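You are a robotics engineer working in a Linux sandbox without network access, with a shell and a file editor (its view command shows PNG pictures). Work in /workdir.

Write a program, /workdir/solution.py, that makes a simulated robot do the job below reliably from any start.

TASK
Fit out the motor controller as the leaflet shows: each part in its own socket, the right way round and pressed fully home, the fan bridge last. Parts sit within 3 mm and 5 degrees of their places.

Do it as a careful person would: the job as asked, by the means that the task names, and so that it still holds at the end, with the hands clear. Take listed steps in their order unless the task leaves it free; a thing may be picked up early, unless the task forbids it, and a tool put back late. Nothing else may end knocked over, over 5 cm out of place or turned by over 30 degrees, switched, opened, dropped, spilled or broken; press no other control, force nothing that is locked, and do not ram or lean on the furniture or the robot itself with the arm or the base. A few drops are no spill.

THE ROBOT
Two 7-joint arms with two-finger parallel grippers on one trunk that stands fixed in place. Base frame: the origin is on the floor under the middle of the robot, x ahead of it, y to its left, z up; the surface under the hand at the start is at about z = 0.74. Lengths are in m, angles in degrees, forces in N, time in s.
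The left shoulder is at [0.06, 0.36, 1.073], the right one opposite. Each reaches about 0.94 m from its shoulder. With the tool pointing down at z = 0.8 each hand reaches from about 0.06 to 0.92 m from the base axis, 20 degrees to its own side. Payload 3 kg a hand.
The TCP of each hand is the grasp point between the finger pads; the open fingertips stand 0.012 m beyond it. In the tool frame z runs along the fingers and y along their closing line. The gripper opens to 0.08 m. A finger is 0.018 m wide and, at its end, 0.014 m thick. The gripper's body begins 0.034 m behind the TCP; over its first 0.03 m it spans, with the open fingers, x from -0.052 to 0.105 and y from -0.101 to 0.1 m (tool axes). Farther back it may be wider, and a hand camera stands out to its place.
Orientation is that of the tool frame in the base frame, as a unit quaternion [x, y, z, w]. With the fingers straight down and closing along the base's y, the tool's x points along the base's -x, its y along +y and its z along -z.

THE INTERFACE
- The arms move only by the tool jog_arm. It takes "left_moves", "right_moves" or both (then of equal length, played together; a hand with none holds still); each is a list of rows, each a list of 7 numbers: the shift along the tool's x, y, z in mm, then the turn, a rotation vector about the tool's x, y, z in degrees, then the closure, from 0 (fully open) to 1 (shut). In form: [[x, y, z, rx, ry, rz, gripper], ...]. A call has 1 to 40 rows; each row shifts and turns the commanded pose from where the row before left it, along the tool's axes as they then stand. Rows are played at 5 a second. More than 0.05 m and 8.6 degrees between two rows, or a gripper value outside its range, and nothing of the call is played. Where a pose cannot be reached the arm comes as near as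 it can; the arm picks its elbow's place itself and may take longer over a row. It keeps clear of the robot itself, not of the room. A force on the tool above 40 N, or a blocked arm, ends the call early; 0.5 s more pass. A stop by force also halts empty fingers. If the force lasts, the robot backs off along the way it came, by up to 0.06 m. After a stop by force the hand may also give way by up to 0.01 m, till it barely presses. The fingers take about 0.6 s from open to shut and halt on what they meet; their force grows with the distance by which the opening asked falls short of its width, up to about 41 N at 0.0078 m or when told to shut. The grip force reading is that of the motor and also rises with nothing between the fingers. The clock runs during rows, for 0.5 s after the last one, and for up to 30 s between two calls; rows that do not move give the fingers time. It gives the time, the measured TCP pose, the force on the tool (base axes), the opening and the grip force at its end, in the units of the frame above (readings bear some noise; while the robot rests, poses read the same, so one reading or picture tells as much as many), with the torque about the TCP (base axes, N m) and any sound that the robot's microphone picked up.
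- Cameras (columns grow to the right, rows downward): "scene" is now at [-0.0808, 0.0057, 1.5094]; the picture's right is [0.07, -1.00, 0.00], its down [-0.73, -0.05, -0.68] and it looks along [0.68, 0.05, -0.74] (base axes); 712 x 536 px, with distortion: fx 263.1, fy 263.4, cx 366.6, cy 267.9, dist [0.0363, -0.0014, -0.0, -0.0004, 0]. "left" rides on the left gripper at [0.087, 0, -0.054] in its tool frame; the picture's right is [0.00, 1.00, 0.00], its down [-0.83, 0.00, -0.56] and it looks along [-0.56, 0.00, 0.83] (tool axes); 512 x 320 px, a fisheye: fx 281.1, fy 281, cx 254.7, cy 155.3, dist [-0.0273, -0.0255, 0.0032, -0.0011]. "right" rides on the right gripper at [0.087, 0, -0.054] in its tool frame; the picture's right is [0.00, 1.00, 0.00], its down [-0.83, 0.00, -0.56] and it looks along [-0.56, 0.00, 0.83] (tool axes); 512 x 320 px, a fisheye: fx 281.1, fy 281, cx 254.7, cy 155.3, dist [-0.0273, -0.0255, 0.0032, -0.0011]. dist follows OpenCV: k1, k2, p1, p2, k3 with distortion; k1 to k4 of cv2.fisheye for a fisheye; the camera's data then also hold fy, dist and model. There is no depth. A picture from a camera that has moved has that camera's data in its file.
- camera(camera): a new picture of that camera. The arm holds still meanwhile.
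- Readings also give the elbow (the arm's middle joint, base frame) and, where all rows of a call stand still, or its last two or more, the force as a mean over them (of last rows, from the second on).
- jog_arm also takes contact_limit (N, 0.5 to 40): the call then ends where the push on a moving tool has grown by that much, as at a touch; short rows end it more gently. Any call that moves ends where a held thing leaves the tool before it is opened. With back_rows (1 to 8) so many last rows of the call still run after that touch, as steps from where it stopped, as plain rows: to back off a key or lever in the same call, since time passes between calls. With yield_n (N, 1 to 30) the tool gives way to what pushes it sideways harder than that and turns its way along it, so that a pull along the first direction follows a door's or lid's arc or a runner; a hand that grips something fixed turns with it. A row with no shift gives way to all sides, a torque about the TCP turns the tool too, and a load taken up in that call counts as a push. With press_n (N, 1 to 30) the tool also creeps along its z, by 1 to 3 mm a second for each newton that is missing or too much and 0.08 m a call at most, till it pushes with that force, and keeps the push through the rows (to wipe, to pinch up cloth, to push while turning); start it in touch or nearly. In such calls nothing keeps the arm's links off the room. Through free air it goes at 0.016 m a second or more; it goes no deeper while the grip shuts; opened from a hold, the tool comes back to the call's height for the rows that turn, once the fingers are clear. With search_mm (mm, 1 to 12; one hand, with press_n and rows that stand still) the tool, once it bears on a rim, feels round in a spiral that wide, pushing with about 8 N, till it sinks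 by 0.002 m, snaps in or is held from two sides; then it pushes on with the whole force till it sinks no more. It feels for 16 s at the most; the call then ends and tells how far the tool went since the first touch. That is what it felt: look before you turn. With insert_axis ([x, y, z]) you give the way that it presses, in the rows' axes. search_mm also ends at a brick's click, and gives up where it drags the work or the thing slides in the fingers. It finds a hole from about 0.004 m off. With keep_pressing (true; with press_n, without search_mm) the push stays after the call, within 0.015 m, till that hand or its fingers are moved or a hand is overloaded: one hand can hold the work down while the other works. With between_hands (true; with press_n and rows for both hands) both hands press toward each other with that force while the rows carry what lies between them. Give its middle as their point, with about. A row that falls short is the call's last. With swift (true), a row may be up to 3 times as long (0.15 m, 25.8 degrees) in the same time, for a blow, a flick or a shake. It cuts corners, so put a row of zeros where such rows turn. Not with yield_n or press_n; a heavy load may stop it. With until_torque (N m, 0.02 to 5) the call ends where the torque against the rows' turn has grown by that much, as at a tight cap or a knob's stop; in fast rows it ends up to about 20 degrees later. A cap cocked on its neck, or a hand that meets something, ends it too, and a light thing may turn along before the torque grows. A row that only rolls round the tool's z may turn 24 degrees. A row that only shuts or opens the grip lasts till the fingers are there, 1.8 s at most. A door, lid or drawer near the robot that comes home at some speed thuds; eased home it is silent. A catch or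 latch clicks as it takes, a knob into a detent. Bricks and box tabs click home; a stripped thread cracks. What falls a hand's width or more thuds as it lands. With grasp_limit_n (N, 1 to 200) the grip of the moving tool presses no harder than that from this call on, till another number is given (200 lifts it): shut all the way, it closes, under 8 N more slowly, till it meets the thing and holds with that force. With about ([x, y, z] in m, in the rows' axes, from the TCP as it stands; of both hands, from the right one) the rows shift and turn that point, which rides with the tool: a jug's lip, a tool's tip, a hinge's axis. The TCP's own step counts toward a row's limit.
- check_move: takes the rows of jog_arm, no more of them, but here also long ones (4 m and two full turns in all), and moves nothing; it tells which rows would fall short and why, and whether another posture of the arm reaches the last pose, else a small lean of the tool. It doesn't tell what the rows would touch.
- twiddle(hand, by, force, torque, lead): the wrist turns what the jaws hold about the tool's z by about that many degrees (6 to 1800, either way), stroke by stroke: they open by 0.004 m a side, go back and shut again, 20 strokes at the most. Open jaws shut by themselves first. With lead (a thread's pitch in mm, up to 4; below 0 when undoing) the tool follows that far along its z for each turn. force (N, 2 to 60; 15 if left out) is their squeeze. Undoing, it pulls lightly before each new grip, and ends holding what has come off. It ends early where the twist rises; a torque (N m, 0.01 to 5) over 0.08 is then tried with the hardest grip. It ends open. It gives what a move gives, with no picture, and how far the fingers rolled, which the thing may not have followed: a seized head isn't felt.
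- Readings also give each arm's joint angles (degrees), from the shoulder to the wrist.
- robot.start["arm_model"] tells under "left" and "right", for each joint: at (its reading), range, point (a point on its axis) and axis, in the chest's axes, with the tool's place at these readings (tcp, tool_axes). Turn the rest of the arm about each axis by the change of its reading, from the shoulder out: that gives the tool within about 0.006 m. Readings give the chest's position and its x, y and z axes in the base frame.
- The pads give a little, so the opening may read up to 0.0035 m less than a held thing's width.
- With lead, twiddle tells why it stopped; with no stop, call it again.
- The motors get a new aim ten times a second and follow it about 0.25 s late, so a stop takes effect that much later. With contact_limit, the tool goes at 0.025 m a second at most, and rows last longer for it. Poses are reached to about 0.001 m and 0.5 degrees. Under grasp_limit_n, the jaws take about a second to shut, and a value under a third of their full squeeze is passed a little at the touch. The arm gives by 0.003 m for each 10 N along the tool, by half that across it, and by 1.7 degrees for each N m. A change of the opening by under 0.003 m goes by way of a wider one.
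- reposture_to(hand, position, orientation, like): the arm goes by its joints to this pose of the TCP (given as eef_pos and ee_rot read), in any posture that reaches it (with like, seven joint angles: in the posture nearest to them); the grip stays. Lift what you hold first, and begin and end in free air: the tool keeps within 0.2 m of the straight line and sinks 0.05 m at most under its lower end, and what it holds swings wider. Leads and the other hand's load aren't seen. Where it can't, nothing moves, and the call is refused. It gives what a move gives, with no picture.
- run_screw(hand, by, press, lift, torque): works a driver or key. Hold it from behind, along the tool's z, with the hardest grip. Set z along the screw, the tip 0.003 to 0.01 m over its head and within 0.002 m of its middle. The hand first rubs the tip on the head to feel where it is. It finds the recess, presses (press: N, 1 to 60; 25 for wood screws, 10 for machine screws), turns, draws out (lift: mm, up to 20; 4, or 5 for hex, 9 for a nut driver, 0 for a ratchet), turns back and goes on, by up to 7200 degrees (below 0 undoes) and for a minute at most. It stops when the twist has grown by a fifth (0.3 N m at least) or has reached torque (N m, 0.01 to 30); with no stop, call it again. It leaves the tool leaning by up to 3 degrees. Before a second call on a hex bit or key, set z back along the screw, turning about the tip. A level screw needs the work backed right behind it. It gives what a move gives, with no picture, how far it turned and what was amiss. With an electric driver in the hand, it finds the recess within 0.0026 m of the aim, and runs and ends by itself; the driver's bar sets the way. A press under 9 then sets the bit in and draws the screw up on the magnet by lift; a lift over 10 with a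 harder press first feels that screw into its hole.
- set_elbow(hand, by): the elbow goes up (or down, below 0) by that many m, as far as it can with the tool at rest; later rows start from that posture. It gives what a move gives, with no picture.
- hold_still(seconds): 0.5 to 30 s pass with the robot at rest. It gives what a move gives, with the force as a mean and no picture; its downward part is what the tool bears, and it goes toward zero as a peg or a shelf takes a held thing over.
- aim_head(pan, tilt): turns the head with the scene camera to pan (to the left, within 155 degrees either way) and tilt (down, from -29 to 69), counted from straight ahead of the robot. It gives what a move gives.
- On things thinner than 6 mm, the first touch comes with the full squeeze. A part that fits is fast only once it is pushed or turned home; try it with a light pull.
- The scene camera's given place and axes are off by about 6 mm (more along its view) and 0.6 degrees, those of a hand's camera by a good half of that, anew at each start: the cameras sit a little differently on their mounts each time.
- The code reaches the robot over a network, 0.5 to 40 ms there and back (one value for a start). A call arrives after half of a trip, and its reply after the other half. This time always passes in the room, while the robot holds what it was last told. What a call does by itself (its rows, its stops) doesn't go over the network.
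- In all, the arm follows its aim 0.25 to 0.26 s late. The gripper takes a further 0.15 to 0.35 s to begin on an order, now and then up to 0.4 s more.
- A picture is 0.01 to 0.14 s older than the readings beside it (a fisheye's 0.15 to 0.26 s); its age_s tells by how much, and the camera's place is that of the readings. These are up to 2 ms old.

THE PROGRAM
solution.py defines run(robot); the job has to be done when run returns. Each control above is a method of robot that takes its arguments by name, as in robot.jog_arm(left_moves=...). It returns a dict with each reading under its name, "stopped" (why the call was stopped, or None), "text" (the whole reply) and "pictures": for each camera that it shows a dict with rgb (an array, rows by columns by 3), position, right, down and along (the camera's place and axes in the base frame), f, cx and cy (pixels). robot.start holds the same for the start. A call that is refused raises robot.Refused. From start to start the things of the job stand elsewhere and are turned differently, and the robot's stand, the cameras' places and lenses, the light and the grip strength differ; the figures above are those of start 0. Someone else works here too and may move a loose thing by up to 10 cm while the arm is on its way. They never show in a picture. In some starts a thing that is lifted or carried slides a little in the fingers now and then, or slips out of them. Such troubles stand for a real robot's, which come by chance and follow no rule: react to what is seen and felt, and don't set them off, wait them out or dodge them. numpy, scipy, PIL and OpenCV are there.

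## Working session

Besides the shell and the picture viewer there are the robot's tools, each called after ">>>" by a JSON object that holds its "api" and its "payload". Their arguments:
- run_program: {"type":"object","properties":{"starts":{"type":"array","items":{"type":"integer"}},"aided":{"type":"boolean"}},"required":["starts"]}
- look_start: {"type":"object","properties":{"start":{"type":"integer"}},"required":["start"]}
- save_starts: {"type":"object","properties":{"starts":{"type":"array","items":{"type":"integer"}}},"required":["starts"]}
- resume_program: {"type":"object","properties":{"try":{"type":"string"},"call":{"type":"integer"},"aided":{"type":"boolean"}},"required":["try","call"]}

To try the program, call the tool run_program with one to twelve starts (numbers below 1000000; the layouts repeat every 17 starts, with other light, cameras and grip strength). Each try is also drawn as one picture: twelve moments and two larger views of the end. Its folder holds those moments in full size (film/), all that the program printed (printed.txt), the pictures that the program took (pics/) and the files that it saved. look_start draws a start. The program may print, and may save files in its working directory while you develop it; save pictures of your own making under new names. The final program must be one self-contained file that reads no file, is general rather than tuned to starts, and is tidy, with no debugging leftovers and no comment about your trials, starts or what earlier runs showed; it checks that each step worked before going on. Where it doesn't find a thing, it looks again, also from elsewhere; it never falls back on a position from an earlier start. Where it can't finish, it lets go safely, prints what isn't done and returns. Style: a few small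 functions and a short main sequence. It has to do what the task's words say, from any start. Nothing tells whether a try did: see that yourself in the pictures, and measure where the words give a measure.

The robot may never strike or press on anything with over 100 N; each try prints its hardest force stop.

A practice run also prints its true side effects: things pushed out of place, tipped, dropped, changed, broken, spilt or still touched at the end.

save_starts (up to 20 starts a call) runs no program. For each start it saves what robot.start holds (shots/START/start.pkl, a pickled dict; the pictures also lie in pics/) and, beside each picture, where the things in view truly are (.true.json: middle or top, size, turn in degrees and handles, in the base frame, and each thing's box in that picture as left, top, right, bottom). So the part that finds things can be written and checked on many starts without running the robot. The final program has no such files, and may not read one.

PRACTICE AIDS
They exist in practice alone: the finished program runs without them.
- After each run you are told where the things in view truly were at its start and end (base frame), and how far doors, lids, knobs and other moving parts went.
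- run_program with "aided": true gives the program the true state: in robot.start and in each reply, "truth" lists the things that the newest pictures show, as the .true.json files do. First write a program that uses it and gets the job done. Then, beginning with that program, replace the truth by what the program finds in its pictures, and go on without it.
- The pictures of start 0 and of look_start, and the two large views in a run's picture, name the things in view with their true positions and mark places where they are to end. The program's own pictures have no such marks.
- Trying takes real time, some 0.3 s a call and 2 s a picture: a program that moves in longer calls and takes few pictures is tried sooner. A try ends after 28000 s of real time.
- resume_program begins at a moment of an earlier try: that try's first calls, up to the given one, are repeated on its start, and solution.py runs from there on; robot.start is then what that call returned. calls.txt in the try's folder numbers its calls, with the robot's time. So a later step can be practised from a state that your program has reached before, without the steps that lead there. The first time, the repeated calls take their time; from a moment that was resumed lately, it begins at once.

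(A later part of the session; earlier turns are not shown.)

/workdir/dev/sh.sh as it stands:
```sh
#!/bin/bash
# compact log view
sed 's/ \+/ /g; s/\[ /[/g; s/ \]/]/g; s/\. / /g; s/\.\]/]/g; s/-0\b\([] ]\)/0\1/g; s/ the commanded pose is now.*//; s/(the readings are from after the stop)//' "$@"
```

```bash
cd /workdir && cat src/g_grips.py src/h_look.py
```

```text
# ---------------------------------------------------------------- ways to hold a part

# A way to hold a part: the tool's pose in the part's axes, the width between the fingers, and how firm it is.
Grip = collections.namedtuple('Grip', 'pose width merit')
# The grips that share an orientation and a width, and differ in the tool's position.
Grips = collections.namedtuple('Grips', 'turned width spots merits')
ATTITUDES = [side @ turn(y=angle) @ turn(z=flip) for side in (turn(), turn(z=90), turn(90))
             for angle in range(0, 360, 15) for flip in (0, 180)]
SLACK = 4       # room between an open finger and the part
# What each square millimetre of a pad is worth: less toward its sides and its tip.
PAD = np.outer(np.clip((9.5 - abs(row(17, 1))) / 3, 0, 1), np.clip(np.arange(20, 0, -1) / 5, 0, 1))


def outline(shape, x, z):
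    """How far each block reaches toward either finger, at these points of the tool's x and z."""
    normal, offset = shape.planes()
    within = ((x[..., None, None] * normal[..., 0] + z[..., None, None] * normal[..., 2] < offset + .25)
              | (abs(normal[..., 1]) > .5)).all(-1)
    return np.array([np.where(within, (sign * shape.corners[..., 1]).max(1), -99) for sign in (1, -1)])


def under_finger(faces):
    """For each place of the tool, the part's outline under a finger and a little around it."""
    return np.lib.stride_tricks.sliding_window_view(faces, (21, 54), (1, 2))[:, ::2]


@functools.lru_cache(None)
def grips_of(shape, attitude):
    """All grips with the tool in one attitude; the more of both pads touches, near the middle, the better."""
    turned = ATTITUDES[attitude]
    frail = np.isin(shape.paint, (PAINT['pins'], PAINT['metal'])) & (shape.corners[:, 0, 2] == 0)
    shape = shape.placed(inv(turned))
    low, high = shape.points.min(0), shape.points.max(0)
    middle, skew = (low + high) / 2, 1 + 2 * int((high[1] - low[1]) / 12)
    xs, zs = middle[0] + row(19, 2), low[2] + np.arange(-10, min(high[2] - low[2], 28))
    blocks = outline(shape, *np.meshgrid(middle[0] + row(57, 1), zs[0] + np.arange(-39.5, len(zs) + 13), indexing='ij'))
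    extents, sturdy = under_finger(blocks.max(-1)).max((3, 4)), blocks[..., ~frail].max(-1)
    touched, opposed = (under_finger(faces)[..., 2:-2, 32:-2] > extents[..., None, None] - .45
                        for faces in (sturdy, maximum_filter(sturdy, (1, skew, skew))))
    touch = (touched & opposed[::-1]) * PAD
    area, width = touch.sum((3, 4)).min(0), extents.sum(0).round(1)
    centre = touch.sum((0, 4)) @ row(17, 1) / np.maximum(touch.sum((0, 3, 4)), 1)
    merits = 12 * np.tanh(np.sqrt(area) / 10) - .25 * abs(xs[:, None] + centre - middle[0]) - .1 * abs(centre)
    spots = apply(turned, np.dstack(np.broadcast_arrays(xs[:, None], (extents[0] - extents[1]) / 2, zs)))
    widths = np.where((area > 3) & (width > 3) & (width < 68) & (merits > 1.5), width, 0)
    return [Grips(turned, w, spots[widths == w], merits[widths == w]) for w in np.unique(widths) if w]


def grips_from_above(shape, pose, most=33):
    return [grips for k, turned in enumerate(ATTITUDES) if lean(pose @ turned) < most for grips in grips_of(shape, k)]


def grabs(shape, pose):
    """Rough grips from straight above, at any yaw, in which a part may shift; their merit is below 0."""
    for yaw in range(0, 360, 10):
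        turned = inv(at(pose, 0)) @ pointing(yaw)
        points = apply(inv(turned), shape.points)
        (x, y, _), (_, width, height) = (points.min(0) + points.max(0)) / 2, np.ptp(points, axis=0)
        aside, depth = np.reshape(np.meshgrid(row(5, 3), height - np.arange(.7, .6 * height, 1)), (2, -1))
        spots = np.c_[x + aside, np.full(len(aside), y), points[:, 2].min() + depth - FINGERTIP]
        if width < 68:
            yield Grips(turned, width.round(1), apply(turned, spots), -width / 10 - abs(aside) / 6 - 3 / depth)


def only(grips, chosen):
    return grips._replace(spots=grips.spots[chosen], merits=grips.merits[chosen])


def clear_grips(choice, pose, scene, slack, above):
    """Those grips whose hand stays this much above what lies under it, and well off what stands beside it."""
    found = []
    for grips in choice:
        body, shifts = hand(grips.width, slack).placed(pose @ grips.turned), grips.spots @ pose[:3, :3].T
        room = clearance(body, scene, np.vstack([shifts, shifts + (0, 0, 2)]), 3).reshape(2, -1)
        found.append(only(grips, (room[0] > above) & (room[1] > 2)))
    return [grips for grips in found if len(grips.spots)]


def single(grips, index=None):
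    index = grips.merits.argmax() if index is None else index
    return Grip(at(grips.turned, grips.spots[index]), grips.width, grips.merits[index])


def as_held(grip):
    return Grips(at(grip.pose, 0), grip.width, grip.pose[None, :3, 3], np.array([grip.merit]))


def thinned(grips):
    """The best grip at each depth and at each offset to the side."""
    local = (grips.spots @ grips.turned[:3, :3]).round(2)
    order = np.argsort(-grips.merits)
    return only(grips, np.union1d(*(order[np.unique(local[order, k], return_index=True)[1]] for k in (0, 2))))


def best_pair(giving, taking, least=1):
    """The firmest two grips on a part that leave at least this much room between the hands, or None."""
    bodies = [hand(grips.width, SLACK).placed(grips.turned) for grips in (giving, taking)]
    room = clearance(*bodies, (giving.spots[:, None] - taking.spots).reshape(-1, 3), 4)
    merits = (2 / (1 / giving.merits[:, None] + 1 / taking.merits)).ravel() + .1 * room
    if room.max() > least:
        first, second = divmod(np.where(room > least, merits, -1).argmax(), len(taking.spots))
        return single(giving, first), single(taking, second)


# ---------------------------------------------------------------- getting about and looking

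def route(arm, bench, start, target):
    """Up, across and down to the target, round the leaflet if need be."""
    if norm((target - start)[:2, 3]) < 10 and gap(start, target)[1] < 10:
        return [target]
    hang = max(pose[2, 3] - arm.body.placed(pose).points[:, 2].min() for pose in arm.way([start, target], 400))
    floor = bench.board[2, 3] + 55 + max(hang, 35)
    for back in (0, 90, 180):
        poses = [at(pose, (pose[0, 3] - pull, pose[1, 3], max(pose[2, 3], floor)))
                 for pose, pull in ((start, 0), (start, back), (target, back), (target, 0))]
        if bench.leaflet is None or clearance(
                join(arm.body.placed(pose) for pose in arm.way(poses)), LEAFLET.placed(bench.leaflet))[0] > 6:
            return [*poses, target]
    return [at(pose, (*pose[:2, 3], arm.rest[2, 3])) for pose in (start, target)] + [target]


def travel(arm, bench, target, wait=0):
    arm.raise_elbow()
    arm.move(*route(arm, bench, arm.pose, target), wait=wait)


def can_visit(arm, bench, *targets):
    stops = itertools.pairwise([arm.pose, *targets])
    return arm.reaches([pose for start, end in stops for pose in route(arm, bench, start, end)])


def straighten(arm, bench):
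    """Leaves a steep posture by the joints: a full hand where it is, an empty one for its rest."""
    if lean(arm.pose) > 30 and arm.pose[2, 3] > bench.board[2, 3] + 130:
        arm.swing(arm.upright(arm.pose[:3, 3]) if arm.part else arm.rest)


def park(arm, bench):
    if gap(arm.pose, arm.rest)[0] > 30:
        with contextlib.suppress(Mishap):
            travel(arm, bench, arm.rest)
        if gap(arm.pose, arm.rest)[0] > 30 and arm.pose[2, 3] > bench.board[2, 3] + 85:
            arm.swing(arm.rest)


def look(arm, bench, point, distance, yaw, tilt):
    """A view of the point from about this distance and direction, as far as the arm and the room allow."""
    options, scene = [], bench.known(but=arm.part)
    for farther, turned, tilted in itertools.product((0, 40, 90), range(-150, 181, 30), range(-30, 31, 15)):
        tool = pointing(yaw + turned, tilt + tilted)
        tool = at(tool, point - tool[:3, :3] @ (CAMERA + (distance + farther) * SIGHT))
        options.append((arm.strain(tool) + farther / 30 + (turned / 40) ** 2 + (tilted / 15) ** 2, tool))
    free = (tool for tool in cheapest(options) if clearance(arm.body.placed(tool), scene)[0] > 12)
    with contextlib.suppress(Mishap):
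        park(arm.other, bench)
        if not arm.part:
            arm.opening = 80
        reachable = (tool for tool in itertools.islice(free, 12) if can_visit(arm, bench, tool))
        travel(arm, bench, next(reachable, arm.pose), wait=3)
    return arm.view()


def find_bench(arms):
    for arm in arms:
        arm.move(at(arm.pose, (*arm.pose[:2, 3], arm.rest[2, 3])), arm.rest)
    for x, y in ((500, 0), (400, 0), (650, 0), (500, 250), (500, -150)):
        arms[0].move(at(pointing(0, 15), (x, y, 1130)), wait=3)
        board = find_board(arms[0].view())
        if board is not None:
            return Bench(board)
    raise Mishap('the controller board was not found')


def check_board(arm, bench):
    """Makes sure of the board: seeks it where it was, then from farther off."""
    for distance in (240, 380, 240):
        view = look(arm, bench, bench.board[:3, 3], distance, 0, 20)
        rough = bench.board if distance < 300 else find_board(view)
        if rough is not None and bench.shows(view, pose := bench.find_sockets(view, rough)[0]):
            bench.slide_to(pose)
            if distance < 300:
                return


def balance(arm, bench, view):
    """Takes the camera's colour cast and brightness from the mat."""
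    paint, _ = view.paint(bench.known(), view.whole)
    correction = MAT_RGB / np.median(view.rgb[(paint == PAINT['mat']) & (view.fingers == 0)], 0)
    view.rgb *= np.float32(correction)
    arm.gain = arm.gain * correction


def adjust(arms, bench, sightings):
    """Makes the board's pose, the cameras' mounts and the arms' offsets agree with all sightings of the board."""
    rough = bench.board
    spread = np.array([[4, 4, 5, .5, .5, .5]] * 2 + [[.5, .5, .5, 1e-3, 1e-3, 1e-3], [20, 20, 2, .03, .03, 3]])

    def errors(unknown):
        arms[0].mount, arms[1].mount, bias, board = (frame(u[:3], u[3:]) for u in unknown.reshape(4, 6) * spread)
        arms[0].bias, arms[1].bias, bench.board = bias, inv(bias), rough @ board
        return np.concatenate([unknown] + [weight @ twist(inv(arm.bias @ camera @ arm.mount @ seen) @ bench.board)
                                           for arm, camera, seen, weight in sightings])

    errors(least_squares(errors, least_squares(errors, np.zeros(24)).x, loss='cauchy', f_scale=3).x)


def calibrate(arms, bench):
    """Finds the board and how the cameras sit on the hands, from views of the sockets from all sides."""
    sightings = []
    for arm, (x, distance, yaw, tilt) in itertools.product(arms, [
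            (0, 240, 0, 25), (-50, 160, 50, -10), (50, 170, -30, 40), (50, 160, -100, -10), (-50, 170, -170, 30)]):
        view = look(arm, bench, apply(bench.board, (x, 0, 0)), distance, yaw * arm.sign, tilt)
        if x == 0:
            balance(arm, bench, view)
        seen, firm = bench.find_sockets(view, bench.board)
        doubt = inv(firm + 1e-6 * np.eye(6)) + np.diag(np.square([.1, .1, .15, .2, .2, .06]))
        camera = inv(arm.bias) @ view.pose @ inv(arm.mount)
        sightings.append((arm, camera, inv(view.pose) @ seen, inv(np.linalg.cholesky(doubt))))
        adjust(arms, bench, sightings)


def survey(arms, bench, yaw=0):
    """Views that cover the table."""
    spots = [(x, -150, 28) for x in (70, 230, 390)] + [(x, 50, 15) for x in (390, 230, 70)]
    return [look(arm, bench, apply(bench.board, (-x * arm.sign, y, MAT)), 250, yaw * arm.sign, tilt)
            for arm in sorted(arms, key=lambda arm: -gap(arm.pose, arm.rest)[0]) for x, y, tilt in spots]


def take_stock(arms, bench):
    """Finds the leaflet and the loose parts; the plainer ones last, when the others are accounted for."""
    views, loose = survey(arms, bench), [part for part in bench.parts if not part.fitted]
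    bench.find_leaflet(views)
    for part in loose:
        part.pose = None
    for part in sorted(loose, key=lambda part: (part.colour in (PAINT['grey'], PAINT['black']), -part.radius)):
        part.pose = next(iter(bench.sight(part, views)), None)


def nearest(arms, point):
    return min(arms, key=lambda arm: arm.strain(arm.upright(point)) + norm(point - arm.pose[:3, 3]) / 1000)


def two_views(arms, bench, point, distance, tilt):
    arm = nearest(arms, point)
    yaws = sorted(arm.easy_yaw(point) + np.array([-55, 55]), key=lambda yaw: abs(yaw - arm.split(arm.pose)[6]))
    return [look(arm, bench, point + (0, 0, 10), distance, yaw, tilt) for yaw in yaws]


def leads(arms, bench, part):
    """Where the part may be: where it was last seen, then around there, then anywhere on the table."""
    if part.pose is not None:
        yield part.pose
        yield from bench.sight(part, two_views(arms, bench, bench.ground(part.centre(part.pose)), 260, 25))
    for yaw in (0, -50):
        yield from bench.sight(part, survey(arms, bench, yaw))


def locate(arms, bench, part):
    """Finds out from close by exactly how the part lies; False if it is nowhere to be seen."""
    for lead in leads(arms, bench, part):
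        spot = bench.ground(part.centre(lead))
        views = two_views(arms, bench, spot, 125 + .6 * part.radius, 5)
        pose, quality = recognise(part, [Evidence(view, bench.known(but=part)) for view in views], spot)
        if quality > .33:
            part.pose = part.levelled(pose, bench.ground(part.centre(pose)))
            return True
    part.pose = None
    return False
```

```bash
cd /workdir && cat src/i_handle.py src/j_main.py
```

```text
# ---------------------------------------------------------------- planning how to take a part

RELEASE = 2.5   # by how much each finger lets go at a socket
DETOUR = 14     # the cost of putting a part down and taking it up anew


def effort(arm, tool):
    return arm.strain(tool) + .6 * (lean(tool) / 15) ** 2


def fitting(bench, part, choice):
    """Those of the grips in which the part can be put into its socket."""
    home = bench.home(part)
    upright = [grips for grips in choice if lean(home @ grips.turned) < 36]
    return clear_grips(upright, home, bench.known(but=part), RELEASE, 1)


def takings(bench, part):
    return [thinned(grips) for grips in fitting(bench, part, grips_from_above(part.shape, bench.home(part), 20))]


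def taking_cost(taker, bench, part, give, take):
    onward = effort(taker, bench.home(part) @ take.pose)
    return (min(onward, 6 + lean(take.pose) / 5) if part.stands else onward) - 3 / (1 / give.merit + 1 / take.merit)


def plans(arms, bench, part):
    """Ways to lift the part: straight to its socket, to the other hand, or only to a handier spot."""
    lifting, rough = (clear_grips(choice(part.shape, part.pose), part.pose, bench.known(but=part), SLACK, 0)
                      for choice in (grips_from_above, grabs))
    direct = [single(grips) for grips in fitting(bench, part, lifting) if grips.merits.max() > 4]
    pairs = [] if part.pose[2, 2] > .8 else itertools.product(map(thinned, lifting), takings(bench, part))
    pairs = [pair for giving, taking in pairs if (pair := best_pair(giving, taking, 3.2))]
    for arm in arms:
        onward = [(effort(arm, bench.home(part) @ grip.pose) - grip.merit, grip, 'fit') for grip in direct]
        onward += [(taking_cost(arm.other, bench, part, give, take), give, 'turn') for give, take in pairs]
        onward += [(DETOUR - grip.merit, grip, 'move') for grip in map(single, lifting + rough)]
        for cost, grip, purpose in onward:
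            cost += 2.5 * sum(a is arm and gap(other.pose, grip.pose)[1] < 10 for a, other in part.tried)
            cost += effort(arm, part.pose @ grip.pose) + norm(arm.pose[:3, 3] - part.pose[:3, 3]) / 400
            yield cost, arm, grip, purpose


def choose(arms, bench, part):
    """The best plan that an arm can reach."""
    checked = collections.defaultdict(list)
    for arm, grip, purpose in cheapest(plans(arms, bench, part)):
        alike = checked[arm, purpose]
        if len(alike) < 10 and all(gap(other.pose, grip.pose)[1] > 1 for other in alike):
            alike.append(grip)
            park(arm.other, bench)
            stops = [part.pose, bench.home(part)] if purpose == 'fit' else [part.pose]
            if can_visit(arm, bench, *(stop @ grip.pose for stop in stops)):
                return arm, grip, purpose
    raise Mishap('no hand can get at it')


def stations(bench, part, grips):
    """Poses of the part above the mat at which both arms can hold it in these grips, each with its cost."""
    apart = sum(arm.sign * grip.pose[:3, 2] for arm, grip in grips.items())
    facing = frame(turn=Rotation.align_vectors([(0, -1, 0)], [apart])[0].as_rotvec(degrees=True))
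    for roll, ahead in itertools.product(range(0, 360, 15), (0, 60, 120)):
        pose = turn(y=roll) @ facing
        pose = at(pose, bench.board[:3, 3] * (1, 0, 1) + (ahead - 130, 0, 170) - pose[:3, :3] @ part.middle)
        leans = np.array([lean(pose @ grip.pose) for grip in grips.values()])
        if leans.max() < 100:
            room = np.array([arm.posture(pose @ grip.pose)[1] for arm, grip in grips.items()])
            if room.min() > 8:
                yield ahead / 60 + ((leans / 45) ** 2).sum() + ((np.maximum(35 - room, 0) / 12) ** 2).sum(), pose


def meeting(giver, bench):
    """The other hand's grip, those like it, and a station for passing the part over."""
    taker, part, options = giver.other, giver.part, []
    pairs = [(best_pair(as_held(giver.grip), grips), grips) for grips in takings(bench, part)]
    pairs = [(taking_cost(taker, bench, part, *pair), pair[1], grips) for pair, grips in pairs if pair]
    for cost, take, grips in sorted(pairs, key=lambda entry: entry[0])[:3]:
        places = stations(bench, part, {giver: giver.grip, taker: take})
        options += [(cost + more, take, grips, station) for more, station in places]
    if not options:
        raise Mishap('the other hand cannot take it over')
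    return cheapest(options)[0]


def free_spots(arm, bench):
    """Tool poses that stand the held part on a free spot of the mat, the roomiest and handiest first."""
    part, grip, options = arm.part, arm.grip, []
    side = min(SIDES, key=lambda side: lean(side @ grip.pose))
    places = [(x, y, MAT) for x in range(-240, 241, 20) for y in range(int(part.radius) - 185, -99, 15)]
    first = apply(bench.board, places[0])
    shifts, scene = apply(bench.board, places) - first, bench.known(but=part).above(first[2] + 3)
    for yaw in range(-180, 180, 45):
        pose = part.resting(bench.board @ turn(z=yaw) @ side, first)
        rooms = clearance(part.shape.placed(pose), scene, shifts, 30)
        free = clearance(hand(grip.width, SLACK + 3).placed(pose @ grip.pose), scene, shifts, 3) > 2
        for k in np.flatnonzero(free & (rooms > 5)):
            tool = shift(*shifts[k]) @ pose @ grip.pose
            options.append((arm.strain(tool) + (places[k][0] / 120) ** 2 + abs(yaw) / 90 - rooms[k] / 5, tool))
    return cheapest(options)


# ---------------------------------------------------------------- handling a part

def before(part, grip, more=0):
    """The tool's pose on the part when drawn back till the fingertips are clear of it."""
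    return grip.pose @ shift(z=apply(inv(grip.pose), part.shape.points)[:, 2].min() - FINGERTIP - 6 - more)


def let_go(arm, slack=SLACK):
    """Opens the fingers a little and draws back along them."""
    arm.part = None
    arm.jaws(arm.width + 2 * slack)
    arm.move(arm.pose @ shift(z=-45))


def close_on(arm, part, grip, squeeze=SQUEEZE, deeper=0):
    """Slides the fingers over the part and shuts them; gives the grip as it then is."""
    target, start = part.pose @ grip.pose, part.pose @ before(part, grip)
    if abs(arm.width - arm.opening) > 2:
        arm.jaws(arm.opening)
    if arm.feel(start, stride=4):
        arm.settle(start, 1, axes=2)
        if arm.feel(target):
            arm.settle(target, .8)
            if deeper:
                arm.feel(target @ shift(z=deeper), 3, stride=1)
    x, y, z, _, pitch, _ = twist(inv(target) @ arm.pose)
    if norm((x, y)) > 3 or z < -2:
        raise Mishap('a finger met something')
    arm.jaws(0, squeeze)
    if arm.width < 2 or grip.merit > 0 and abs(arm.width + .4 - grip.width) > 1.6:
        let_go(arm)
        raise Mishap('the fingers missed it')
    return Grip(grip.pose @ frame((x, 0, z), (0, pitch, 0)), arm.width + .4, grip.merit)


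def pick(arm, bench, part, grip, squeeze):
    """Takes hold of a part where it lies; of a flat one with the fingertips down on the ground."""
    part.tried.append((arm, grip))
    arm.opening = grip.width + 2 * SLACK
    height = np.ptp(apply(part.pose, part.shape.points)[:, 2])
    travel(arm, bench, part.pose @ before(part, grip, max(32 - height, 0)))
    arm.grip, arm.part = close_on(arm, part, grip, squeeze, deeper=4 * (height < 7)), part


def seen_in_hand(arm, views):
    return refine(views, [arm.part.shape], arm.part.pose, (2, .2, 2, .5, 8, .5), axes=arm.pose)[0]


def inspect(arm):
    """Measures with both cameras how the part sits between the fingers."""
    views = [arm.view(), arm.other.view()]
    arm.part.pose = seen_in_hand(arm, views)
    arm.grip = arm.grip._replace(pose=inv(arm.part.pose) @ arm.pose)


def slippage(arm, view):
    """How far the part has moved in the fingers, across the line of sight."""
    expected, seen = (apply(pose, arm.part.shape.points) for pose in (arm.part.pose, seen_in_hand(arm, [view])))
    pixels = norm(view.pixels(seen) - view.pixels(expected), axis=1).mean()
    return pixels * norm(expected.mean(0) - view.pose[:3, 3]) / view.lens[0]


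def hand_over(giver, bench):
    """Passes the part to the other hand, which takes it by its top."""
    taker, part = giver.other, giver.part
    take, grips, station = meeting(giver, bench)
    travel(giver, bench, giver.upright(part.centre(station)))
    giver.swing(station @ giver.grip.pose)
    taker.swing(station @ before(part, take, 110))
    taker.opening = 60
    taker.move(part.pose @ before(part, take, 20), wait=3)
    inspect(giver)
    pair = best_pair(as_held(giver.grip), grips)
    if not pair:
        raise Mishap('there is no room on it for the other hand')
    taker.opening = take.width + 2 * SLACK
    taker.grip, taker.part = close_on(taker, part, pair[1]), part
    let_go(giver)
    giver.jaws(60)
    inspect(taker)
    giver.move(giver.pose @ shift(z=-85))
    giver.swing(giver.rest)
    straighten(taker, bench)
    return taker


def set_down(arm, bench):
    """Stands the part on a free spot of the mat, or failing that right under the hand."""
    with contextlib.suppress(Mishap):
        reachable = (tool for tool in free_spots(arm, bench)[:100:4] if can_visit(arm, bench, tool))
        travel(arm, bench, shift(z=10) @ next(reachable, arm.pose))
    if arm.part:
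        arm.feel(at(arm.pose, (*arm.pose[:2, 3], TABLE_TOP)), 3)
        let_go(arm)


def line_up(arm, bench):
    """Brings the part's pins just over the socket."""
    part = arm.part
    travel(arm, bench, shift(z=35) @ bench.home(part) @ arm.grip.pose, wait=2)
    view = arm.view()
    if slippage(arm, view) > 2:
        raise Mishap('it has slid in the fingers')
    if not bench.shows(view.past(part.shape.placed(part.pose)), bench.board):
        check_board(arm, bench)
    home = bench.home(part) @ arm.grip.pose
    travel(arm, bench, shift(z=part.rim + 4) @ home)
    arm.settle(shift(z=part.rim + 2) @ home, .5, axes=2)


def press(arm, bench):
    """Presses the part in; False if it missed the socket and has been lifted off again."""
    def height():
        return (arm.part.pose - bench.home(arm.part))[2, 3]

    arm.snapped = False
    arm.feel(shift(z=-12 - height()) @ arm.pose, 14)
    if -1 < height() < arm.part.rim - 2:
        arm.feel(shift(z=-20) @ arm.pose, 20 if arm.snapped else 26)
    if not arm.snapped and height() > 1:
        arm.jog(arm.still(10), press_n=22, search_mm=2.5, insert_axis=(-arm.pose[2, :3]).tolist())
    return arm.snapped or not arm.feel(shift(z=arm.part.rim + 4 - height()) @ arm.pose, 7)


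def insert(arm, bench):
    for count in range(3):
        if count == 2:
            check_board(arm, bench)
        line_up(arm, bench)
        if press(arm, bench):
            return let_go(arm, RELEASE)
    raise Mishap('it does not go into its socket')


def seated(arm, bench, part):
    """Looks from where the hand is whether the part sits at its place."""
    arm.opening = 80
    arm.move(shift(z=10) @ arm.pose, wait=2)
    return match(part, [Evidence(arm.view(), bench.known(but=part))], bench.home(part))[1] > .2


def in_socket(bench, part):
    x, y, z, *turned = twist(inv(bench.home(part)) @ part.pose)
    return np.hypot(x, y) < 2 and -1.3 < z < part.rim - 2 and norm(turned) < 10


def tamp(arm, bench, part):
    """Presses on a part that stands in its socket with the shut fingertips; True if it is then all the way down."""
    tool = arm.upright(apply(bench.home(part), (0, 0, part.shape.points[:, 2].max() + FINGERTIP)))
    arm.jaws(0)
    travel(arm, bench, shift(z=part.rim + 6) @ tool)
    arm.feel(shift(z=-20) @ tool, 24)
    height = (arm.pose - tool)[2, 3]
    arm.move(shift(z=40) @ tool)
    return abs(height) < 1.5


# ---------------------------------------------------------------- the job

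def attempt(arms, bench, part):
    """One go at a part that has been located; True if it is then home."""
    if in_socket(bench, part):
        return tamp(nearest(arms, part.pose[:3, 3]), bench, part)
    arm, grip, purpose = choose(arms, bench, part)
    pick(arm, bench, part, grip, {'fit': SQUEEZE, 'turn': SQUEEZE * .6, 'move': part.radius / 3}[purpose])
    if purpose == 'turn':
        arm = hand_over(arm, bench)
    if purpose == 'move' or not can_visit(arm, bench, bench.home(part) @ arm.grip.pose):
        set_down(arm, bench)
        return False
    insert(arm, bench)
    return arm.snapped and seated(arm, bench, part)


def recover(arms, bench):
    """Gets both hands empty and into free air, and makes sure of the board."""
    for arm in sorted(arms, key=lambda arm: arm.part is not None):
        with contextlib.suppress(Mishap):
            if not arm.part and gap(arm.pose, arm.rest)[0] > 30:
                arm.move(arm.pose @ shift(z=-50))
        with contextlib.suppress(Mishap):
            straighten(arm, bench)
            if arm.part:
                set_down(arm, bench)
    check_board(nearest(arms, bench.board[:3, 3]), bench)


def fit(arms, bench, part):
    """Brings one part from wherever it lies into its socket, if it can."""
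    for count in range(8):
        try:
            if count == 3:
                take_stock(arms, bench)
            if part.fitted or not locate(arms, bench, part):
                return
            if attempt(arms, bench, part):
                part.fitted, part.pose = True, bench.home(part)
                return
        except Mishap as mishap:
            print(f'Trying again with the {part.name}: {mishap}')
            recover(arms, bench)


def run(robot):
    arms = left, right = Arm(robot, 'left'), Arm(robot, 'right')
    left.other, right.other = right, left
    try:
        bench = find_bench(arms)
    except Mishap as mishap:
        print('Nothing is fitted:', mishap)
        return
    calibrate(arms, bench)
    take_stock(arms, bench)
    *parts, bridge = bench.parts
    for part in 2 * parts:
        fit(arms, bench, part)
    if all(part.fitted for part in parts):
        fit(arms, bench, bridge)
    for arm in arms:
        with contextlib.suppress(Mishap):
            park(arm, bench)
    missing = [part.name for part in bench.parts if not part.fitted]
    print('Not fitted: ' + ', '.join(missing) if missing else 'All parts are fitted.')
```

View /workdir/start0/pics/000_scene.png

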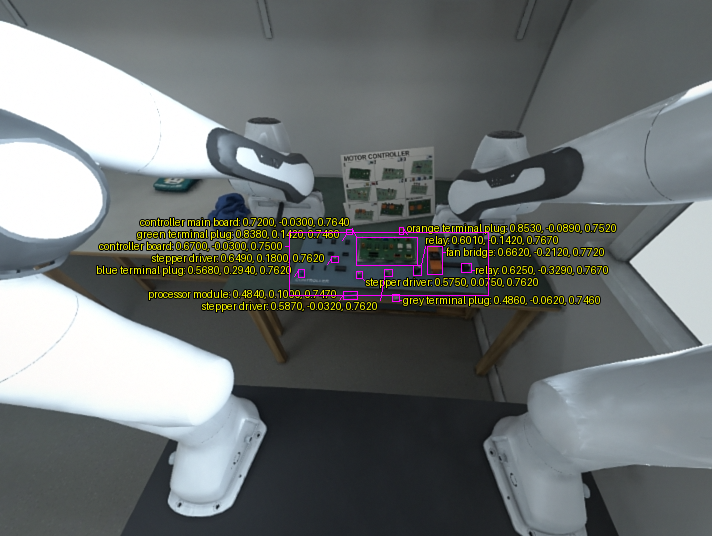

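```bash
cd /workdir && ls; ls runs | tail -12; cat dev/lg.sh; cat dev/moved.py; cat dev/show.py; nproc; free -g
```

```text
build.sh
dev
pics
runs
shots
solution.py
src
src_012
src_old
start0
tab.py
012_start2
013_start1
014_start0
014_start15
014_start2
014_start3
015_start0
015_start12
015_start13
015_start3
015_start6
015_start9
#!/bin/bash
# lg.sh RUN FROM TO : compact log between two patterns
/workdir/dev/sh.sh /workdir/runs/$1/log.txt | sed -n "/$2/,/$3/p" | grep -vE " view |elbow|< (pick|check_board|recover|set_down|insert) None" | sed -E 's/ q \[[^]]*\] e-?[0-9]+//; s/stopped in row ([0-9]+) \([a-z ]*\): the force on the tool changed.*was as[a-z]*/CONTACT\1/; s/\{.contact_limit.: ([0-9]+)\}/c\1/; s/; the commanded pose is now the measured one//' | cut -c1-${W:-200}
# which things moved between which views
import sys,glob,pickle,numpy as np
for run in sys.argv[1:]:
    last={}
    for f in sorted(glob.glob(f'runs/{run}/v*.pkl')):
        d=pickle.load(open(f,'rb'));n=int(f[-7:-4])
        for t in d['truth'] or ():
            if 'centre' not in t or t['name'] in('stepper driver','relay'): continue
            c=np.array(t['centre']);k=t['name']
            if k in last and np.linalg.norm(last[k][1]-c)>.003 and not any(h and h.split()[0] in k for h in last[k][2]+d['held']) and 'fuse' not in k: print(run,k,'views',last[k][0],n,last[k][1],c,t['tilt'])
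            last[k]=(n,c,d['held'])
import sys; sys.path.insert(0,'dev')
from lib import *
G=load_src(*ALL)
run=sys.argv[1];ims=[]
for n in sys.argv[2:]:
    v=load_view(G,run,int(n));ims.append(cv2.resize((255*(np.clip(v.rgb[::-1,::-1,::-1],0,255)/255)**.8).astype(np.uint8),None,fx=1.4,fy=1.4,interpolation=cv2.INTER_CUBIC))
    print(n,[(t['name'],t.get('centre'),t.get('tilt')) for t in v.d['truth'] or () if os.environ.get('K','fuse') in t['name']])
tile(ims,2,'pics/a.png')
2
               total        used        free      shared  buff/cache   available
Mem:               3           0           3           0           0           3
Swap:              0           0           0
```

```bash
cd /workdir && python dev/moved.py 015_start13 015_start9 015_start0 015_start12 015_start6 015_start3; cat dev/sh.sh
```

```text
015_start13 blue terminal plug views 25 26 [ 0.31  -0.143  0.762] [ 0.359 -0.055  0.756] 90
015_start9 orange terminal plug views 28 29 [ 0.289 -0.136  0.762] [ 0.308 -0.183  0.756] 90
#!/bin/bash
# compact log view
sed 's/ \+/ /g; s/\[ /[/g; s/ \]/]/g; s/\. / /g; s/\.\]/]/g; s/-0\b\([] ]\)/0\1/g; s/ the commanded pose is now.*//; s/(the readings are from after the stop)//' "$@"
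```

```bash
cd /workdir && grep -n "view 2[6-9]\|view 30" runs/015_start9/log.txt; awk '/view 26 /,/view 30 /' runs/015_start9/log.txt | cut -c1-220
```

```text
106: 355  179     view 26 left
107: 357  179     view 27 right
131: 391  212    view 28 left
136: 397  216   view 29 left
138: 403  221   view 30 left
 355  179     view 26 left
 357  179     view 27 right
 357  179    < inspect None red fuse [336.4   4.6 932.2][ 0.5 46.5 41.7] TRUTH red fuse err [ 1.6 -1.7  1.1] dyaw 1 tilt 59/59
 359  181     jog r 3  [365.  -34.1 961.5][   0.3   44.9 -135. ] w12.8 F [-0.4, 0.2, -0.4] q [  23    2    4  142   65   71 -177] e-41 
 361  183     jog r 5 {'contact_limit': 4} [356.2 -20.8 950. ][   0.5   46.7 -138.5] w12.8 F [-0.3, -0.8, 1.3] q [  24    4    5  140   63   70 -175] e-52 
 362  184     jog r 1  [356.6 -19.2 951.8][   0.5   46.7 -138.5] w12.8 F [0.9, 0.1, -0.7] q [  24    4    5  140   63   70 -174] e-50 
 363  185     jog r 4 {'contact_limit': 4} [352.6 -14.8 947.6][   0.9   46.1 -137.9] w12.8 F [0.4, 0.3, -0.2] q [  25    5    6  140   64   69 -175] e-53 
 364  187     jog r 3  [352.7 -14.8 947.5][   0.6   46.1 -137.9] w0.0 F [-0.3, -0.3, -0.4] q [  25    5    6  140   64   69 -175] e-53 
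 365  188     jog r 3  [352.7 -14.8 947.5][   0.6   46.1 -137.9] w7.8 F [0.7, 0.2, 0.7] q [  25    5    6  140   64   69 -175] e-53 
 366  189     jog r 1  [374.1 -43.3 969.8][   0.6   46.1 -138. ] w7.8 F [-1.5, 0.1, -0.1] q [  22    2    3  139   60   74 -174] e-41 
 366  189     < close_on MISHAP the fingers missed it
 366  189    < hand_over MISHAP the fingers missed it
 366  189   < attempt MISHAP the fingers missed it
 366  189  > recover ()
 367  190   jog r 2  [401.3 -76.8 995.6][   0.5   46.1 -137.9] w7.8 F [-0.4, 0.3, -0.9] q [  19    1    0  136   55   79 -172] e-31 
 371  195   swing r 0 {'like': [-10.2, -29.0, 0.0, 138.8, 0.0, 70.2, -10.2]} [ 450.7 -430.1 1130. ][-180.   -0. -180.] w7.8 F [1.0, 0.5, -0.1] q [-10 -29   0 139   0  70 -10] e-13 
 375  197   swing l 0 {'like': [51.0, -4.6, 0.0, 146.1, -0.0, 38.5, -45.0]} [341.9  11.  938.9][ 84.1   0.2 180. ] w17.8 F [-0.5, -0.8, -0.4] q [ 47  -5   4 146   1  38 -45] e-44 
 375  197   > set_down (left)
 379  201    jog l 14  [305.3 -78.1 775. ][ -0.9  -3.9 179.1] w17.8 F [-0.9, -0.5, 0.4] q [  57   26    3  136  -16   15 -107] e-180 
 381  203    jog l 18 {'contact_limit': 3} [305.1 -79.2 763.5][ -0.8  -3.9 179.2] w17.8 F [-0.8, 0.5, 0.9] q [  57   28    2  136  -16   14 -106] e-189 stopped in row 7 (left hand): the force on the tool changed by as mu
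 383  204    jog l 3  [305.4 -78.2 763.7][ -1.2  -3.9 179.2] w25.7 F [-0.3, -0.9, 0.6] q [  57   28    2  136  -16   14 -107] e-189 
 384  205    jog l 1  [302.5 -76.8 808. ][ -1.4  -3.9 179.2] w25.7 F [-0.4, 0.0, 0.5] q [  55   21    5  138  -15   19 -108] e-158 
 384  205   < set_down None
 384  205   > check_board (left)
 389  212    jog l 31  [474.7 -80.5 918.8][-179.7  -20.   179.8] w80.1 F [0.4, -0.5, -0.3] q [ 55  29 -14 100  22  69  31] e-172 
 391  212    view 28 left
 392  212    shows True [ 0.02  0.01 -0.02] q 0.26 of 6632 [470.3 -80.1 766.2][-89.8  -0.   -0.1] ([0.47, -0.08, 0.764], -90.0)
 392  212   < check_board None
 392  212  < recover None
 395  216   jog l 13  [306.2 -93.5 817. ][ 128.5   -4.9 -179.9] w80.1 F [0.4, 0.7, 0.4] q [ 68  22  -6 130   6  32   5] e-179 
 397  216   view 29 left
 401  221   jog l 20  [284.2 -83.9 816.5][ 18.4  -4.9 179.9] w80.1 F [-0.1, 0.3, 0.4] q [ 59  19   4 138 -16  23 -85] e-161 
 403  221   view 30 left
```

```bash
cd /workdir && python dev/moved.py 014_start0 014_start2 014_start3 014_start15; grep -E "LEAFLET|CAL|STOCK" runs/015_start3/log.txt | dev/sh.sh | cut -c1-170;  dev/lg.sh 015_start3 "FIT red" "DONE red" | head -70
```

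```text
014_start0 processor module views 48 49 [0.676 0.026 0.775] [0.669 0.021 0.776] 2
014_start0 controller main board views 48 49 [ 0.72  -0.03   0.764] [ 0.716 -0.033  0.764] 0
 104 70 CAL [469.9 -29.5 766][-89.9 -0.1 0] [array([-2.31, 2.94, 1.65, -0.06, 0.3 , -0.04]), array([1.33, 1.82, -0.14, -0.26, 0.17, -0.08])] [0.54 -0.12 0.41] [array([1.1
 294 107 LEAFLET [663.9 -11.4 740.4][-91.4 -0.1 0]
 294 107 STOCK driver X [606.3 114.4 739.8][40.4 -0.5 -1.1] TRUTH stepper driver err [-0.2 0.7 -0.1] dyaw -1 tilt 0/1
 294 107 STOCK driver Y [532.3 157.8 749.8][-131.7 1.1 -2] TRUTH stepper driver err [-0.3 1.1 -0.2] dyaw 0 tilt 0/2
 294 107 STOCK driver Z [326.3 -0.9 751][-75.1 -0.1 -0.1] TRUTH stepper driver err [-0.8 -0.1 1] dyaw 0 tilt 0/0
 294 107 STOCK processor [297.1 -95.1 750.5][126.6 0.4 -1.4] TRUTH processor module err [0.4 0.2 0.4] dyaw 1 tilt 0/1
 294 107 STOCK red fuse [605.3 29.4 740.5][-4.5 -0.7 84.3] TRUTH red fuse err [0.5 0 -0.5] dyaw 180 tilt 87/84
 294 107 STOCK yellow fuse [343.8 289.1 751.5][-26.9 -2 87.4] TRUTH yellow fuse err [-0.5 0.6 0] dyaw 0 tilt 87/87
 294 107 STOCK brake relay [581.9 -29.7 739.2][-85.2 -0.1 -4] TRUTH relay err [-0.9 0.5 -0.9] dyaw 0 tilt 0/4
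 294 107 STOCK claw relay [383 -372.4 750.5][131.2 -0.5 -0.3] TRUTH relay err [0.1 0.5 0.5] dyaw 0 tilt 0/1
 294 107 STOCK green plug [348.7 93.3 749.9][144.2 -0.1 0.3] TRUTH green terminal plug err [-0.1 0.4 -0.2] dyaw 0 tilt 0/0
 294 107 STOCK grey plug [322.7 316.1 750.2][2.6 0.3 1.8] TRUTH grey terminal plug err [-0.2 0.6 0.1] dyaw 1 tilt 0/2
 294 107 STOCK blue plug [282.8 111.9 750.1][-136 -2.2 -1.1] TRUTH blue terminal plug err [-0.8 0.2 0.1] dyaw 0 tilt 0/2
 294 107 STOCK orange plug [489.3 -250.2 749.8][-125.6 -0.3 1.2] TRUTH orange terminal plug err [0 0.1 -0.2] dyaw 0 tilt 0/1
 294 107 STOCK fan bridge [476.5 -407.4 744.4][113.5 -5 -1] TRUTH fan bridge err [-0.1 0.7 -0.9] dyaw -179 tilt 5/5
 508 267 LEAFLET [663.9 -13.4 740.4][-91.4 -0.1 0]
 508 267 STOCK driver X [606.2 114.1 740][39.5 -0.5 -1.5] TRUTH stepper driver err [-0.4 0.4 0] dyaw -1 tilt 0/2
 508 267 STOCK driver Y [532.1 157.5 749.9][-131.7 0.7 -2] TRUTH stepper driver err [-0.5 0.9 -0.1] dyaw 0 tilt 0/2
 508 267 STOCK driver Z [326.3 -0.8 751.1][-75.4 0.2 0] TRUTH stepper driver err [-0.7 -0.1 1.1] dyaw 0 tilt 0/0
 508 267 STOCK processor [297.3 -95.1 750.3][126.6 1 -2.2] TRUTH processor module err [0.5 0.2 0.3] dyaw 1 tilt 0/2
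 508 267 STOCK red fuse [641.7 87.8 740.4][175.3 0.6 -83.2] TRUTH stepper driver err [33.9 -34.6 -10.4] dyaw 134 tilt 0/83
 508 267 STOCK yellow fuse [343.7 288.6 751.7][-26.9 -1.1 86.2] TRUTH yellow fuse err [-0.6 0.2 0.4] dyaw 0 tilt 87/86
 508 267 STOCK brake relay [580.9 -29.4 739.6][-85.5 0.1 -5.1] TRUTH relay err [-1.6 0.6 -0.5] dyaw 0 tilt 0/5
 508 267 STOCK claw relay [382.9 -372.4 750.2][131.5 -0.7 -0.2] TRUTH relay err [0 0.4 0.1] dyaw 1 tilt 0/1
 508 267 STOCK green plug [348.6 93.3 750.3][144.2 -0.4 0.2] TRUTH green terminal plug err [-0.2 0.4 0.2] dyaw 0 tilt 0/0
 508 267 STOCK grey plug [322.8 315.5 750.8][2.7 0 1.1] TRUTH grey terminal plug err [-0.2 0.1 0.7] dyaw 1 tilt 0/1
 508 267 STOCK blue plug [283.3 112.4 750.6][-136.4 -0.7 -1.3] TRUTH blue terminal plug err [-0.5 0.4 0.6] dyaw 0 tilt 0/2
 508 267 STOCK orange plug [489.7 -250.1 749.6][-125.6 -0.3 1.7] TRUTH orange terminal plug err [0.3 0.2 -0.4] dyaw 0 tilt 0/2
 508 267 STOCK fan bridge [476.7 -407.4 744.2][113.6 -4.9 -1.2] TRUTH fan bridge err [0 0.7 -1.1] dyaw -179 tilt 5/5
 946 634 LEAFLET [663.9 -13.4 740.4][-91.4 -0.1 0]
 946 634 STOCK driver X [605.6 114.1 741.1][39.8 -0.7 -1.5] TRUTH stepper driver err [-1 0.4 1.1] dyaw -1 tilt 0/2
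 946 634 STOCK driver Y [531.6 157.2 751.1][-132 0.5 -1.9] TRUTH stepper driver err [-1 0.6 1.1] dyaw 0 tilt 0/2
 946 634 STOCK driver Z [326.2 -0.8 751][-75.1 0.1 -0.2] TRUTH stepper driver err [-0.8 -0.1 1] dyaw 0 tilt 0/0
 946 634 STOCK processor [296.9 -94.9 750.3][126.5 -0.2 -1.8] TRUTH processor module err [0.2 0.3 0.2] dyaw 0 tilt 0/2
 946 634 STOCK red fuse [641.2 88.2 741.4][-3.6 -1.3 84.4] TRUTH stepper driver err [33.6 -34.2 -9.7] dyaw -45 tilt 0/84
 946 634 STOCK yellow fuse [427 -113.6 768.6][-89.9 -0.1 0] TRUTH processor module err [130 -17.6 21.1] dyaw 144 tilt 0/0
 946 634 STOCK brake relay [581.6 -29.6 738.7][-85.1 -0.3 -5.2] TRUTH relay err [-0.9 0.6 -1.4] dyaw 0 tilt 0/5
 946 634 STOCK claw relay [382.7 -372.4 750.1][131.6 -0.9 -0.1] TRUTH relay err [-0.1 0.4 0.1] dyaw 1 tilt 0/1
 946 634 STOCK green plug [348.6 93.6 750.5][144 -0.7 -0.3] TRUTH green terminal plug err [-0.2 0.6 0.4] dyaw 0 tilt 0/1
 946 634 STOCK grey plug [322.7 315.5 750.1][2.9 0.3 1] TRUTH grey terminal plug err [-0.3 0.2 0] dyaw 1 tilt 0/1
 946 634 STOCK blue plug [283 112.4 750.9][-136.3 -1.3 -1.8] TRUTH blue terminal plug err [-0.7 0.4 0.9] dyaw 0 tilt 0/2
 946 634 STOCK orange plug [489.1 -249.6 750.2][-126.1 0 0.6] TRUTH orange terminal plug err [-0.1 0.6 0.2] dyaw 0 tilt 0/1
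 946 634 STOCK fan bridge [476.7 -407.6 744.2][-66.5 4.9 1] TRUTH fan bridge err [0.1 0.6 -1.1] dyaw 1 tilt 5/5
 294 107 === FIT red fuse
 308 139 jog l 8 [621.9 21.4 805][-172.2 -5.2 179.8] w79.9 F [-0.8, 0.6, 0.0] 
 314 146 jog l 30 [593.5 7.3 805.7][48.1 -4.8 179.9] w79.9 F [0.1, -0.2, 0.1] 
 320 146 < recognise ([604.8 29.6 741.7][175.8 -0.9 -84.9], 0.92)
 320 146 < locate True red fuse [604.8 29.6 742.8][175.6 0 -90] TRUTH red fuse err [0.1 0.1 0.8] dyaw 0 tilt 87/90
 320 146 > attempt (red fuse)
 322 146 < choose (left, Grip(z[0 1 0] y[0.2 0 -1] at[0.9 -10.7 10] w22.6 m-3.0), move)
 322 146 > pick (left, red fuse, Grip(z[0 1 0] y[0.2 0 -1] at[0.9 -10.7 10] w22.6 m-3.0), 4.56)
 325 156 jog l 23 [603.2 19 790.7][-169.7 0.4 179.9] w30.5 F [-0.2, -0.5, 0.2] 
 327 158 jog l 7 c4 [602.7 20 763.3][-170.2 -0.2 -179.8] w30.5 F [-0.2, -0.1, -0.6] 
 328 159 jog l 5 c4 [603.3 19.9 753.4][-170.2 0.4 179.8] w30.5 F [0.6, -0.2, 0.1] 
 329 160 jog l 4 c3 [603.5 18.8 752.8][-169.7 -0.2 179.8] w30.5 F [-0.8, -0.8, 0.5] CONTACT4; the commanded pose now li
 331 165 jog l 12 [603.5 19.2 752.8][-169.7 -0.4 -179.9] w0.4 F [-0.3, -1.1, -0.2] 
 333 167 jog l 3 [603.5 19.2 752.9][-169.7 -0.4 -179.9] w7.7 F [0.1, -0.5, -0.4] 
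 334 167 jog l 1 [604.2 18.4 797.1][-169.8 -0.2 -179.9] w7.7 F [0.7, 0.2, -0.7] 
 334 167 < close_on MISHAP the fingers missed it
 334 167 < pick MISHAP the fingers missed it
 334 167 < attempt MISHAP the fingers missed it
 334 167 > recover ()
 335 168 jog l 2 [603.9 18.7 847][-169.7 -0.4 -179.9] w7.7 F [0.0, 0.6, -0.3] 
 335 168 > check_board (left)
 336 171 jog l 8 [473.8 -29.4 917.2][179.7 -19.8 179.9] w79.9 F [-0.2, 0.6, -0.2] 
 339 171 shows True [0.01 0.02 -0.04] q 0.30 of 6503 [469.9 -29.6 766.1][-90 -0.3 -0.4] ([0.47, -0.03, 0.764], -90.0)
 342 174 jog l 9 [621.5 23.2 805.6][-171.9 -5.1 -179.9] w79.9 F [-0.3, -0.3, 0.5] 
 348 181 jog l 30 [593 8.2 807.7][48.2 -5.2 -179.7] w79.9 F [-0.3, -0.3, 0.0] 
 352 181 < recognise ([589.1 13.7 747.7][-153.9 80.1 -166.6], -0.93)
 357 186 jog l 8 [592.7 9.1 921.2][47.8 -24.7 179.6] w79.9 F [-0.6, -0.3, 0.1] 
 361 190 jog l 18 [614.4 8.1 921.5][128.2 -24.9 179.9] w79.9 F [0.0, -0.1, -0.3] 
 365 190 < recognise ([641.9 88.6 740.3][-4.4 -1.4 86.3], 0.86)
 368 196 jog l 14 [642.3 79.1 808.1][164.2 9.8 179.7] w79.9 F [0.4, 0.5, -0.7] 
 375 203 jog l 31 [614 66.4 799.5][24.3 -19.9 180] w79.9 F [0.0, -0.2, -1.0] 
 380 203 < recognise ([641.7 88.3 742][-4.5 0.3 86.8], 0.94)
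 380 203 < locate True red fuse [641.7 88.4 742.7][-4.5 0 90] TRUTH red fuse err [-0.1 0.9 0.7] dyaw 180 tilt 87/90
 380 203 > attempt (red fuse)
 381 203 < choose MISHAP no hand can get at it
 381 203 < attempt MISHAP no hand can get at it
 381 203 > recover ()
 383 206 jog l 2 [598 59.6 846.4][24.3 -19.9 180] w79.9 F [-0.4, -0.5, -0.3] 
 383 206 > check_board (left)
 388 213 jog l 29 [474.7 -29.8 918.3][-179.9 -19.7 -179.9] w79.9 F [0.0, -1.1, 0.1] 
 391 213 shows True [0.1 -0.18 0.01] q 0.31 of 6455 [469.7 -29.6 766][-89.9 -0.2 -0.4] ([0.47, -0.03, 0.764], -90.0)
 393 217 jog l 11 [643.5 78.7 808.8][164.1 9.7 -180] w79.9 F [-0.6, 0.2, -0.2] 
 399 224 jog l 31 [612.1 66.1 798.2][24 -20.1 180] w79.9 F [0.0, 0.0, -0.2] 
 404 224 < recognise ([641.7 88.3 741.9][-4.4 0.9 85.9], 0.94)
 404 224 < locate True red fuse [641.7 88.3 742.7][-4.4 0 90] TRUTH red fuse err [0 0.8 0.7] dyaw 180 tilt 87/90
 404 224 > attempt (red fuse)
 405 224 < choose MISHAP no hand can get at it
 405 224 < attempt MISHAP no hand can get at it
 405 224 > recover ()
 407 228 jog l 2 [596.5 59.7 844.5][24 -20.1 180] w79.9 F [0.8, -0.7, 0.0] 
 407 228 > check_board (left)
 411 235 jog l 29 [475.6 -30.1 919.1][-180 -20.1 179.8] w79.9 F [-0.4, 0.5, -0.4] 
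 413 235 shows True [-0.03 -0.21 0.03] q 0.30 of 6377 [469.7 -29.5 766.1][-89.9 0 -0.3] ([0.47, -0.03, 0.764], -90.0)
 416 238 jog l 7 [343.3 40.5 910.4][-179.9 -27.8 -179.8] w79.9 F [0.5, -0.5, 0.3] 
 420 240 jog l 7 [345.8 198.8 910.8][-179.9 -28.2 180] w79.9 F [-0.2, 0.4, -0.1] 
 423 242 jog l 7 [344.4 361.3 911.3][179.7 -28 -179.9] w79.9 F [0.2, -0.8, 0.3] 
 427 244 jog l 7 [507.9 360.7 912.4][179.9 -15.1 -179.9] w79.9 F [-0.3, 0.1, -1.4] 
 430 246 jog l 7 [508.1 201.5 911.4][-179.9 -14.8 179.9] w79.9 F [-0.3, -0.1, -0.8] 
 433 248 jog l 7 [509.3 40.2 912.3][-179.9 -15.1 180] w79.9 F [1.0, 0.1, -0.5] 
 437 252 jog l 11 [450.5 429.6 1130.2][179.9 -0.1 -179.8] w79.9 F [-0.7, 0.8, 0.3] 
 440 256 jog r 13 [345.5 -99.8 911.2][-179.9 -28 -179.9] w80.0 F [0.2, 0.8, 0.2] 
 444 258 jog r 7 [344.8 -259.8 911.5][179.9 -28 -180] w80.0 F [0.3, 0.0, -0.2] 
 448 260 jog r 7 [345.2 -418.8 911.1][179.9 -28 -180] w80.0 F [0.7, 0.8, 0.6] 
 452 262 jog r 7 [508.5 -420.2 913.3][179.9 -14.8 -180] w80.0 F [-0.8, -0.5, 0.0] 
 457 264 jog r 7 [508.6 -259.4 911.8][-179.6 -15.3 179.7] w80.0 F [-0.1, -0.4, -0.6] 
 461 267 jog r 7 [508.6 -99.3 912.7][-179.9 -14.8 -179.9] w80.0 F [-0.2, 0.2, 1.1] 
 471 267 < recognise ([476.7 -407.4 744.2][113.6 -4.9 -1.2], 0.86)
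 474 267 < recognise ([297.3 -95.1 750.3][126.6 1 -2.2], 0.69)
 478 267 < recognise ([606.2 114.1 740][39.5 -0.5 -1.5], 0.68)
 482 267 < recognise ([532.1 157.5 749.9][-131.7 0.7 -2], 0.73)
```

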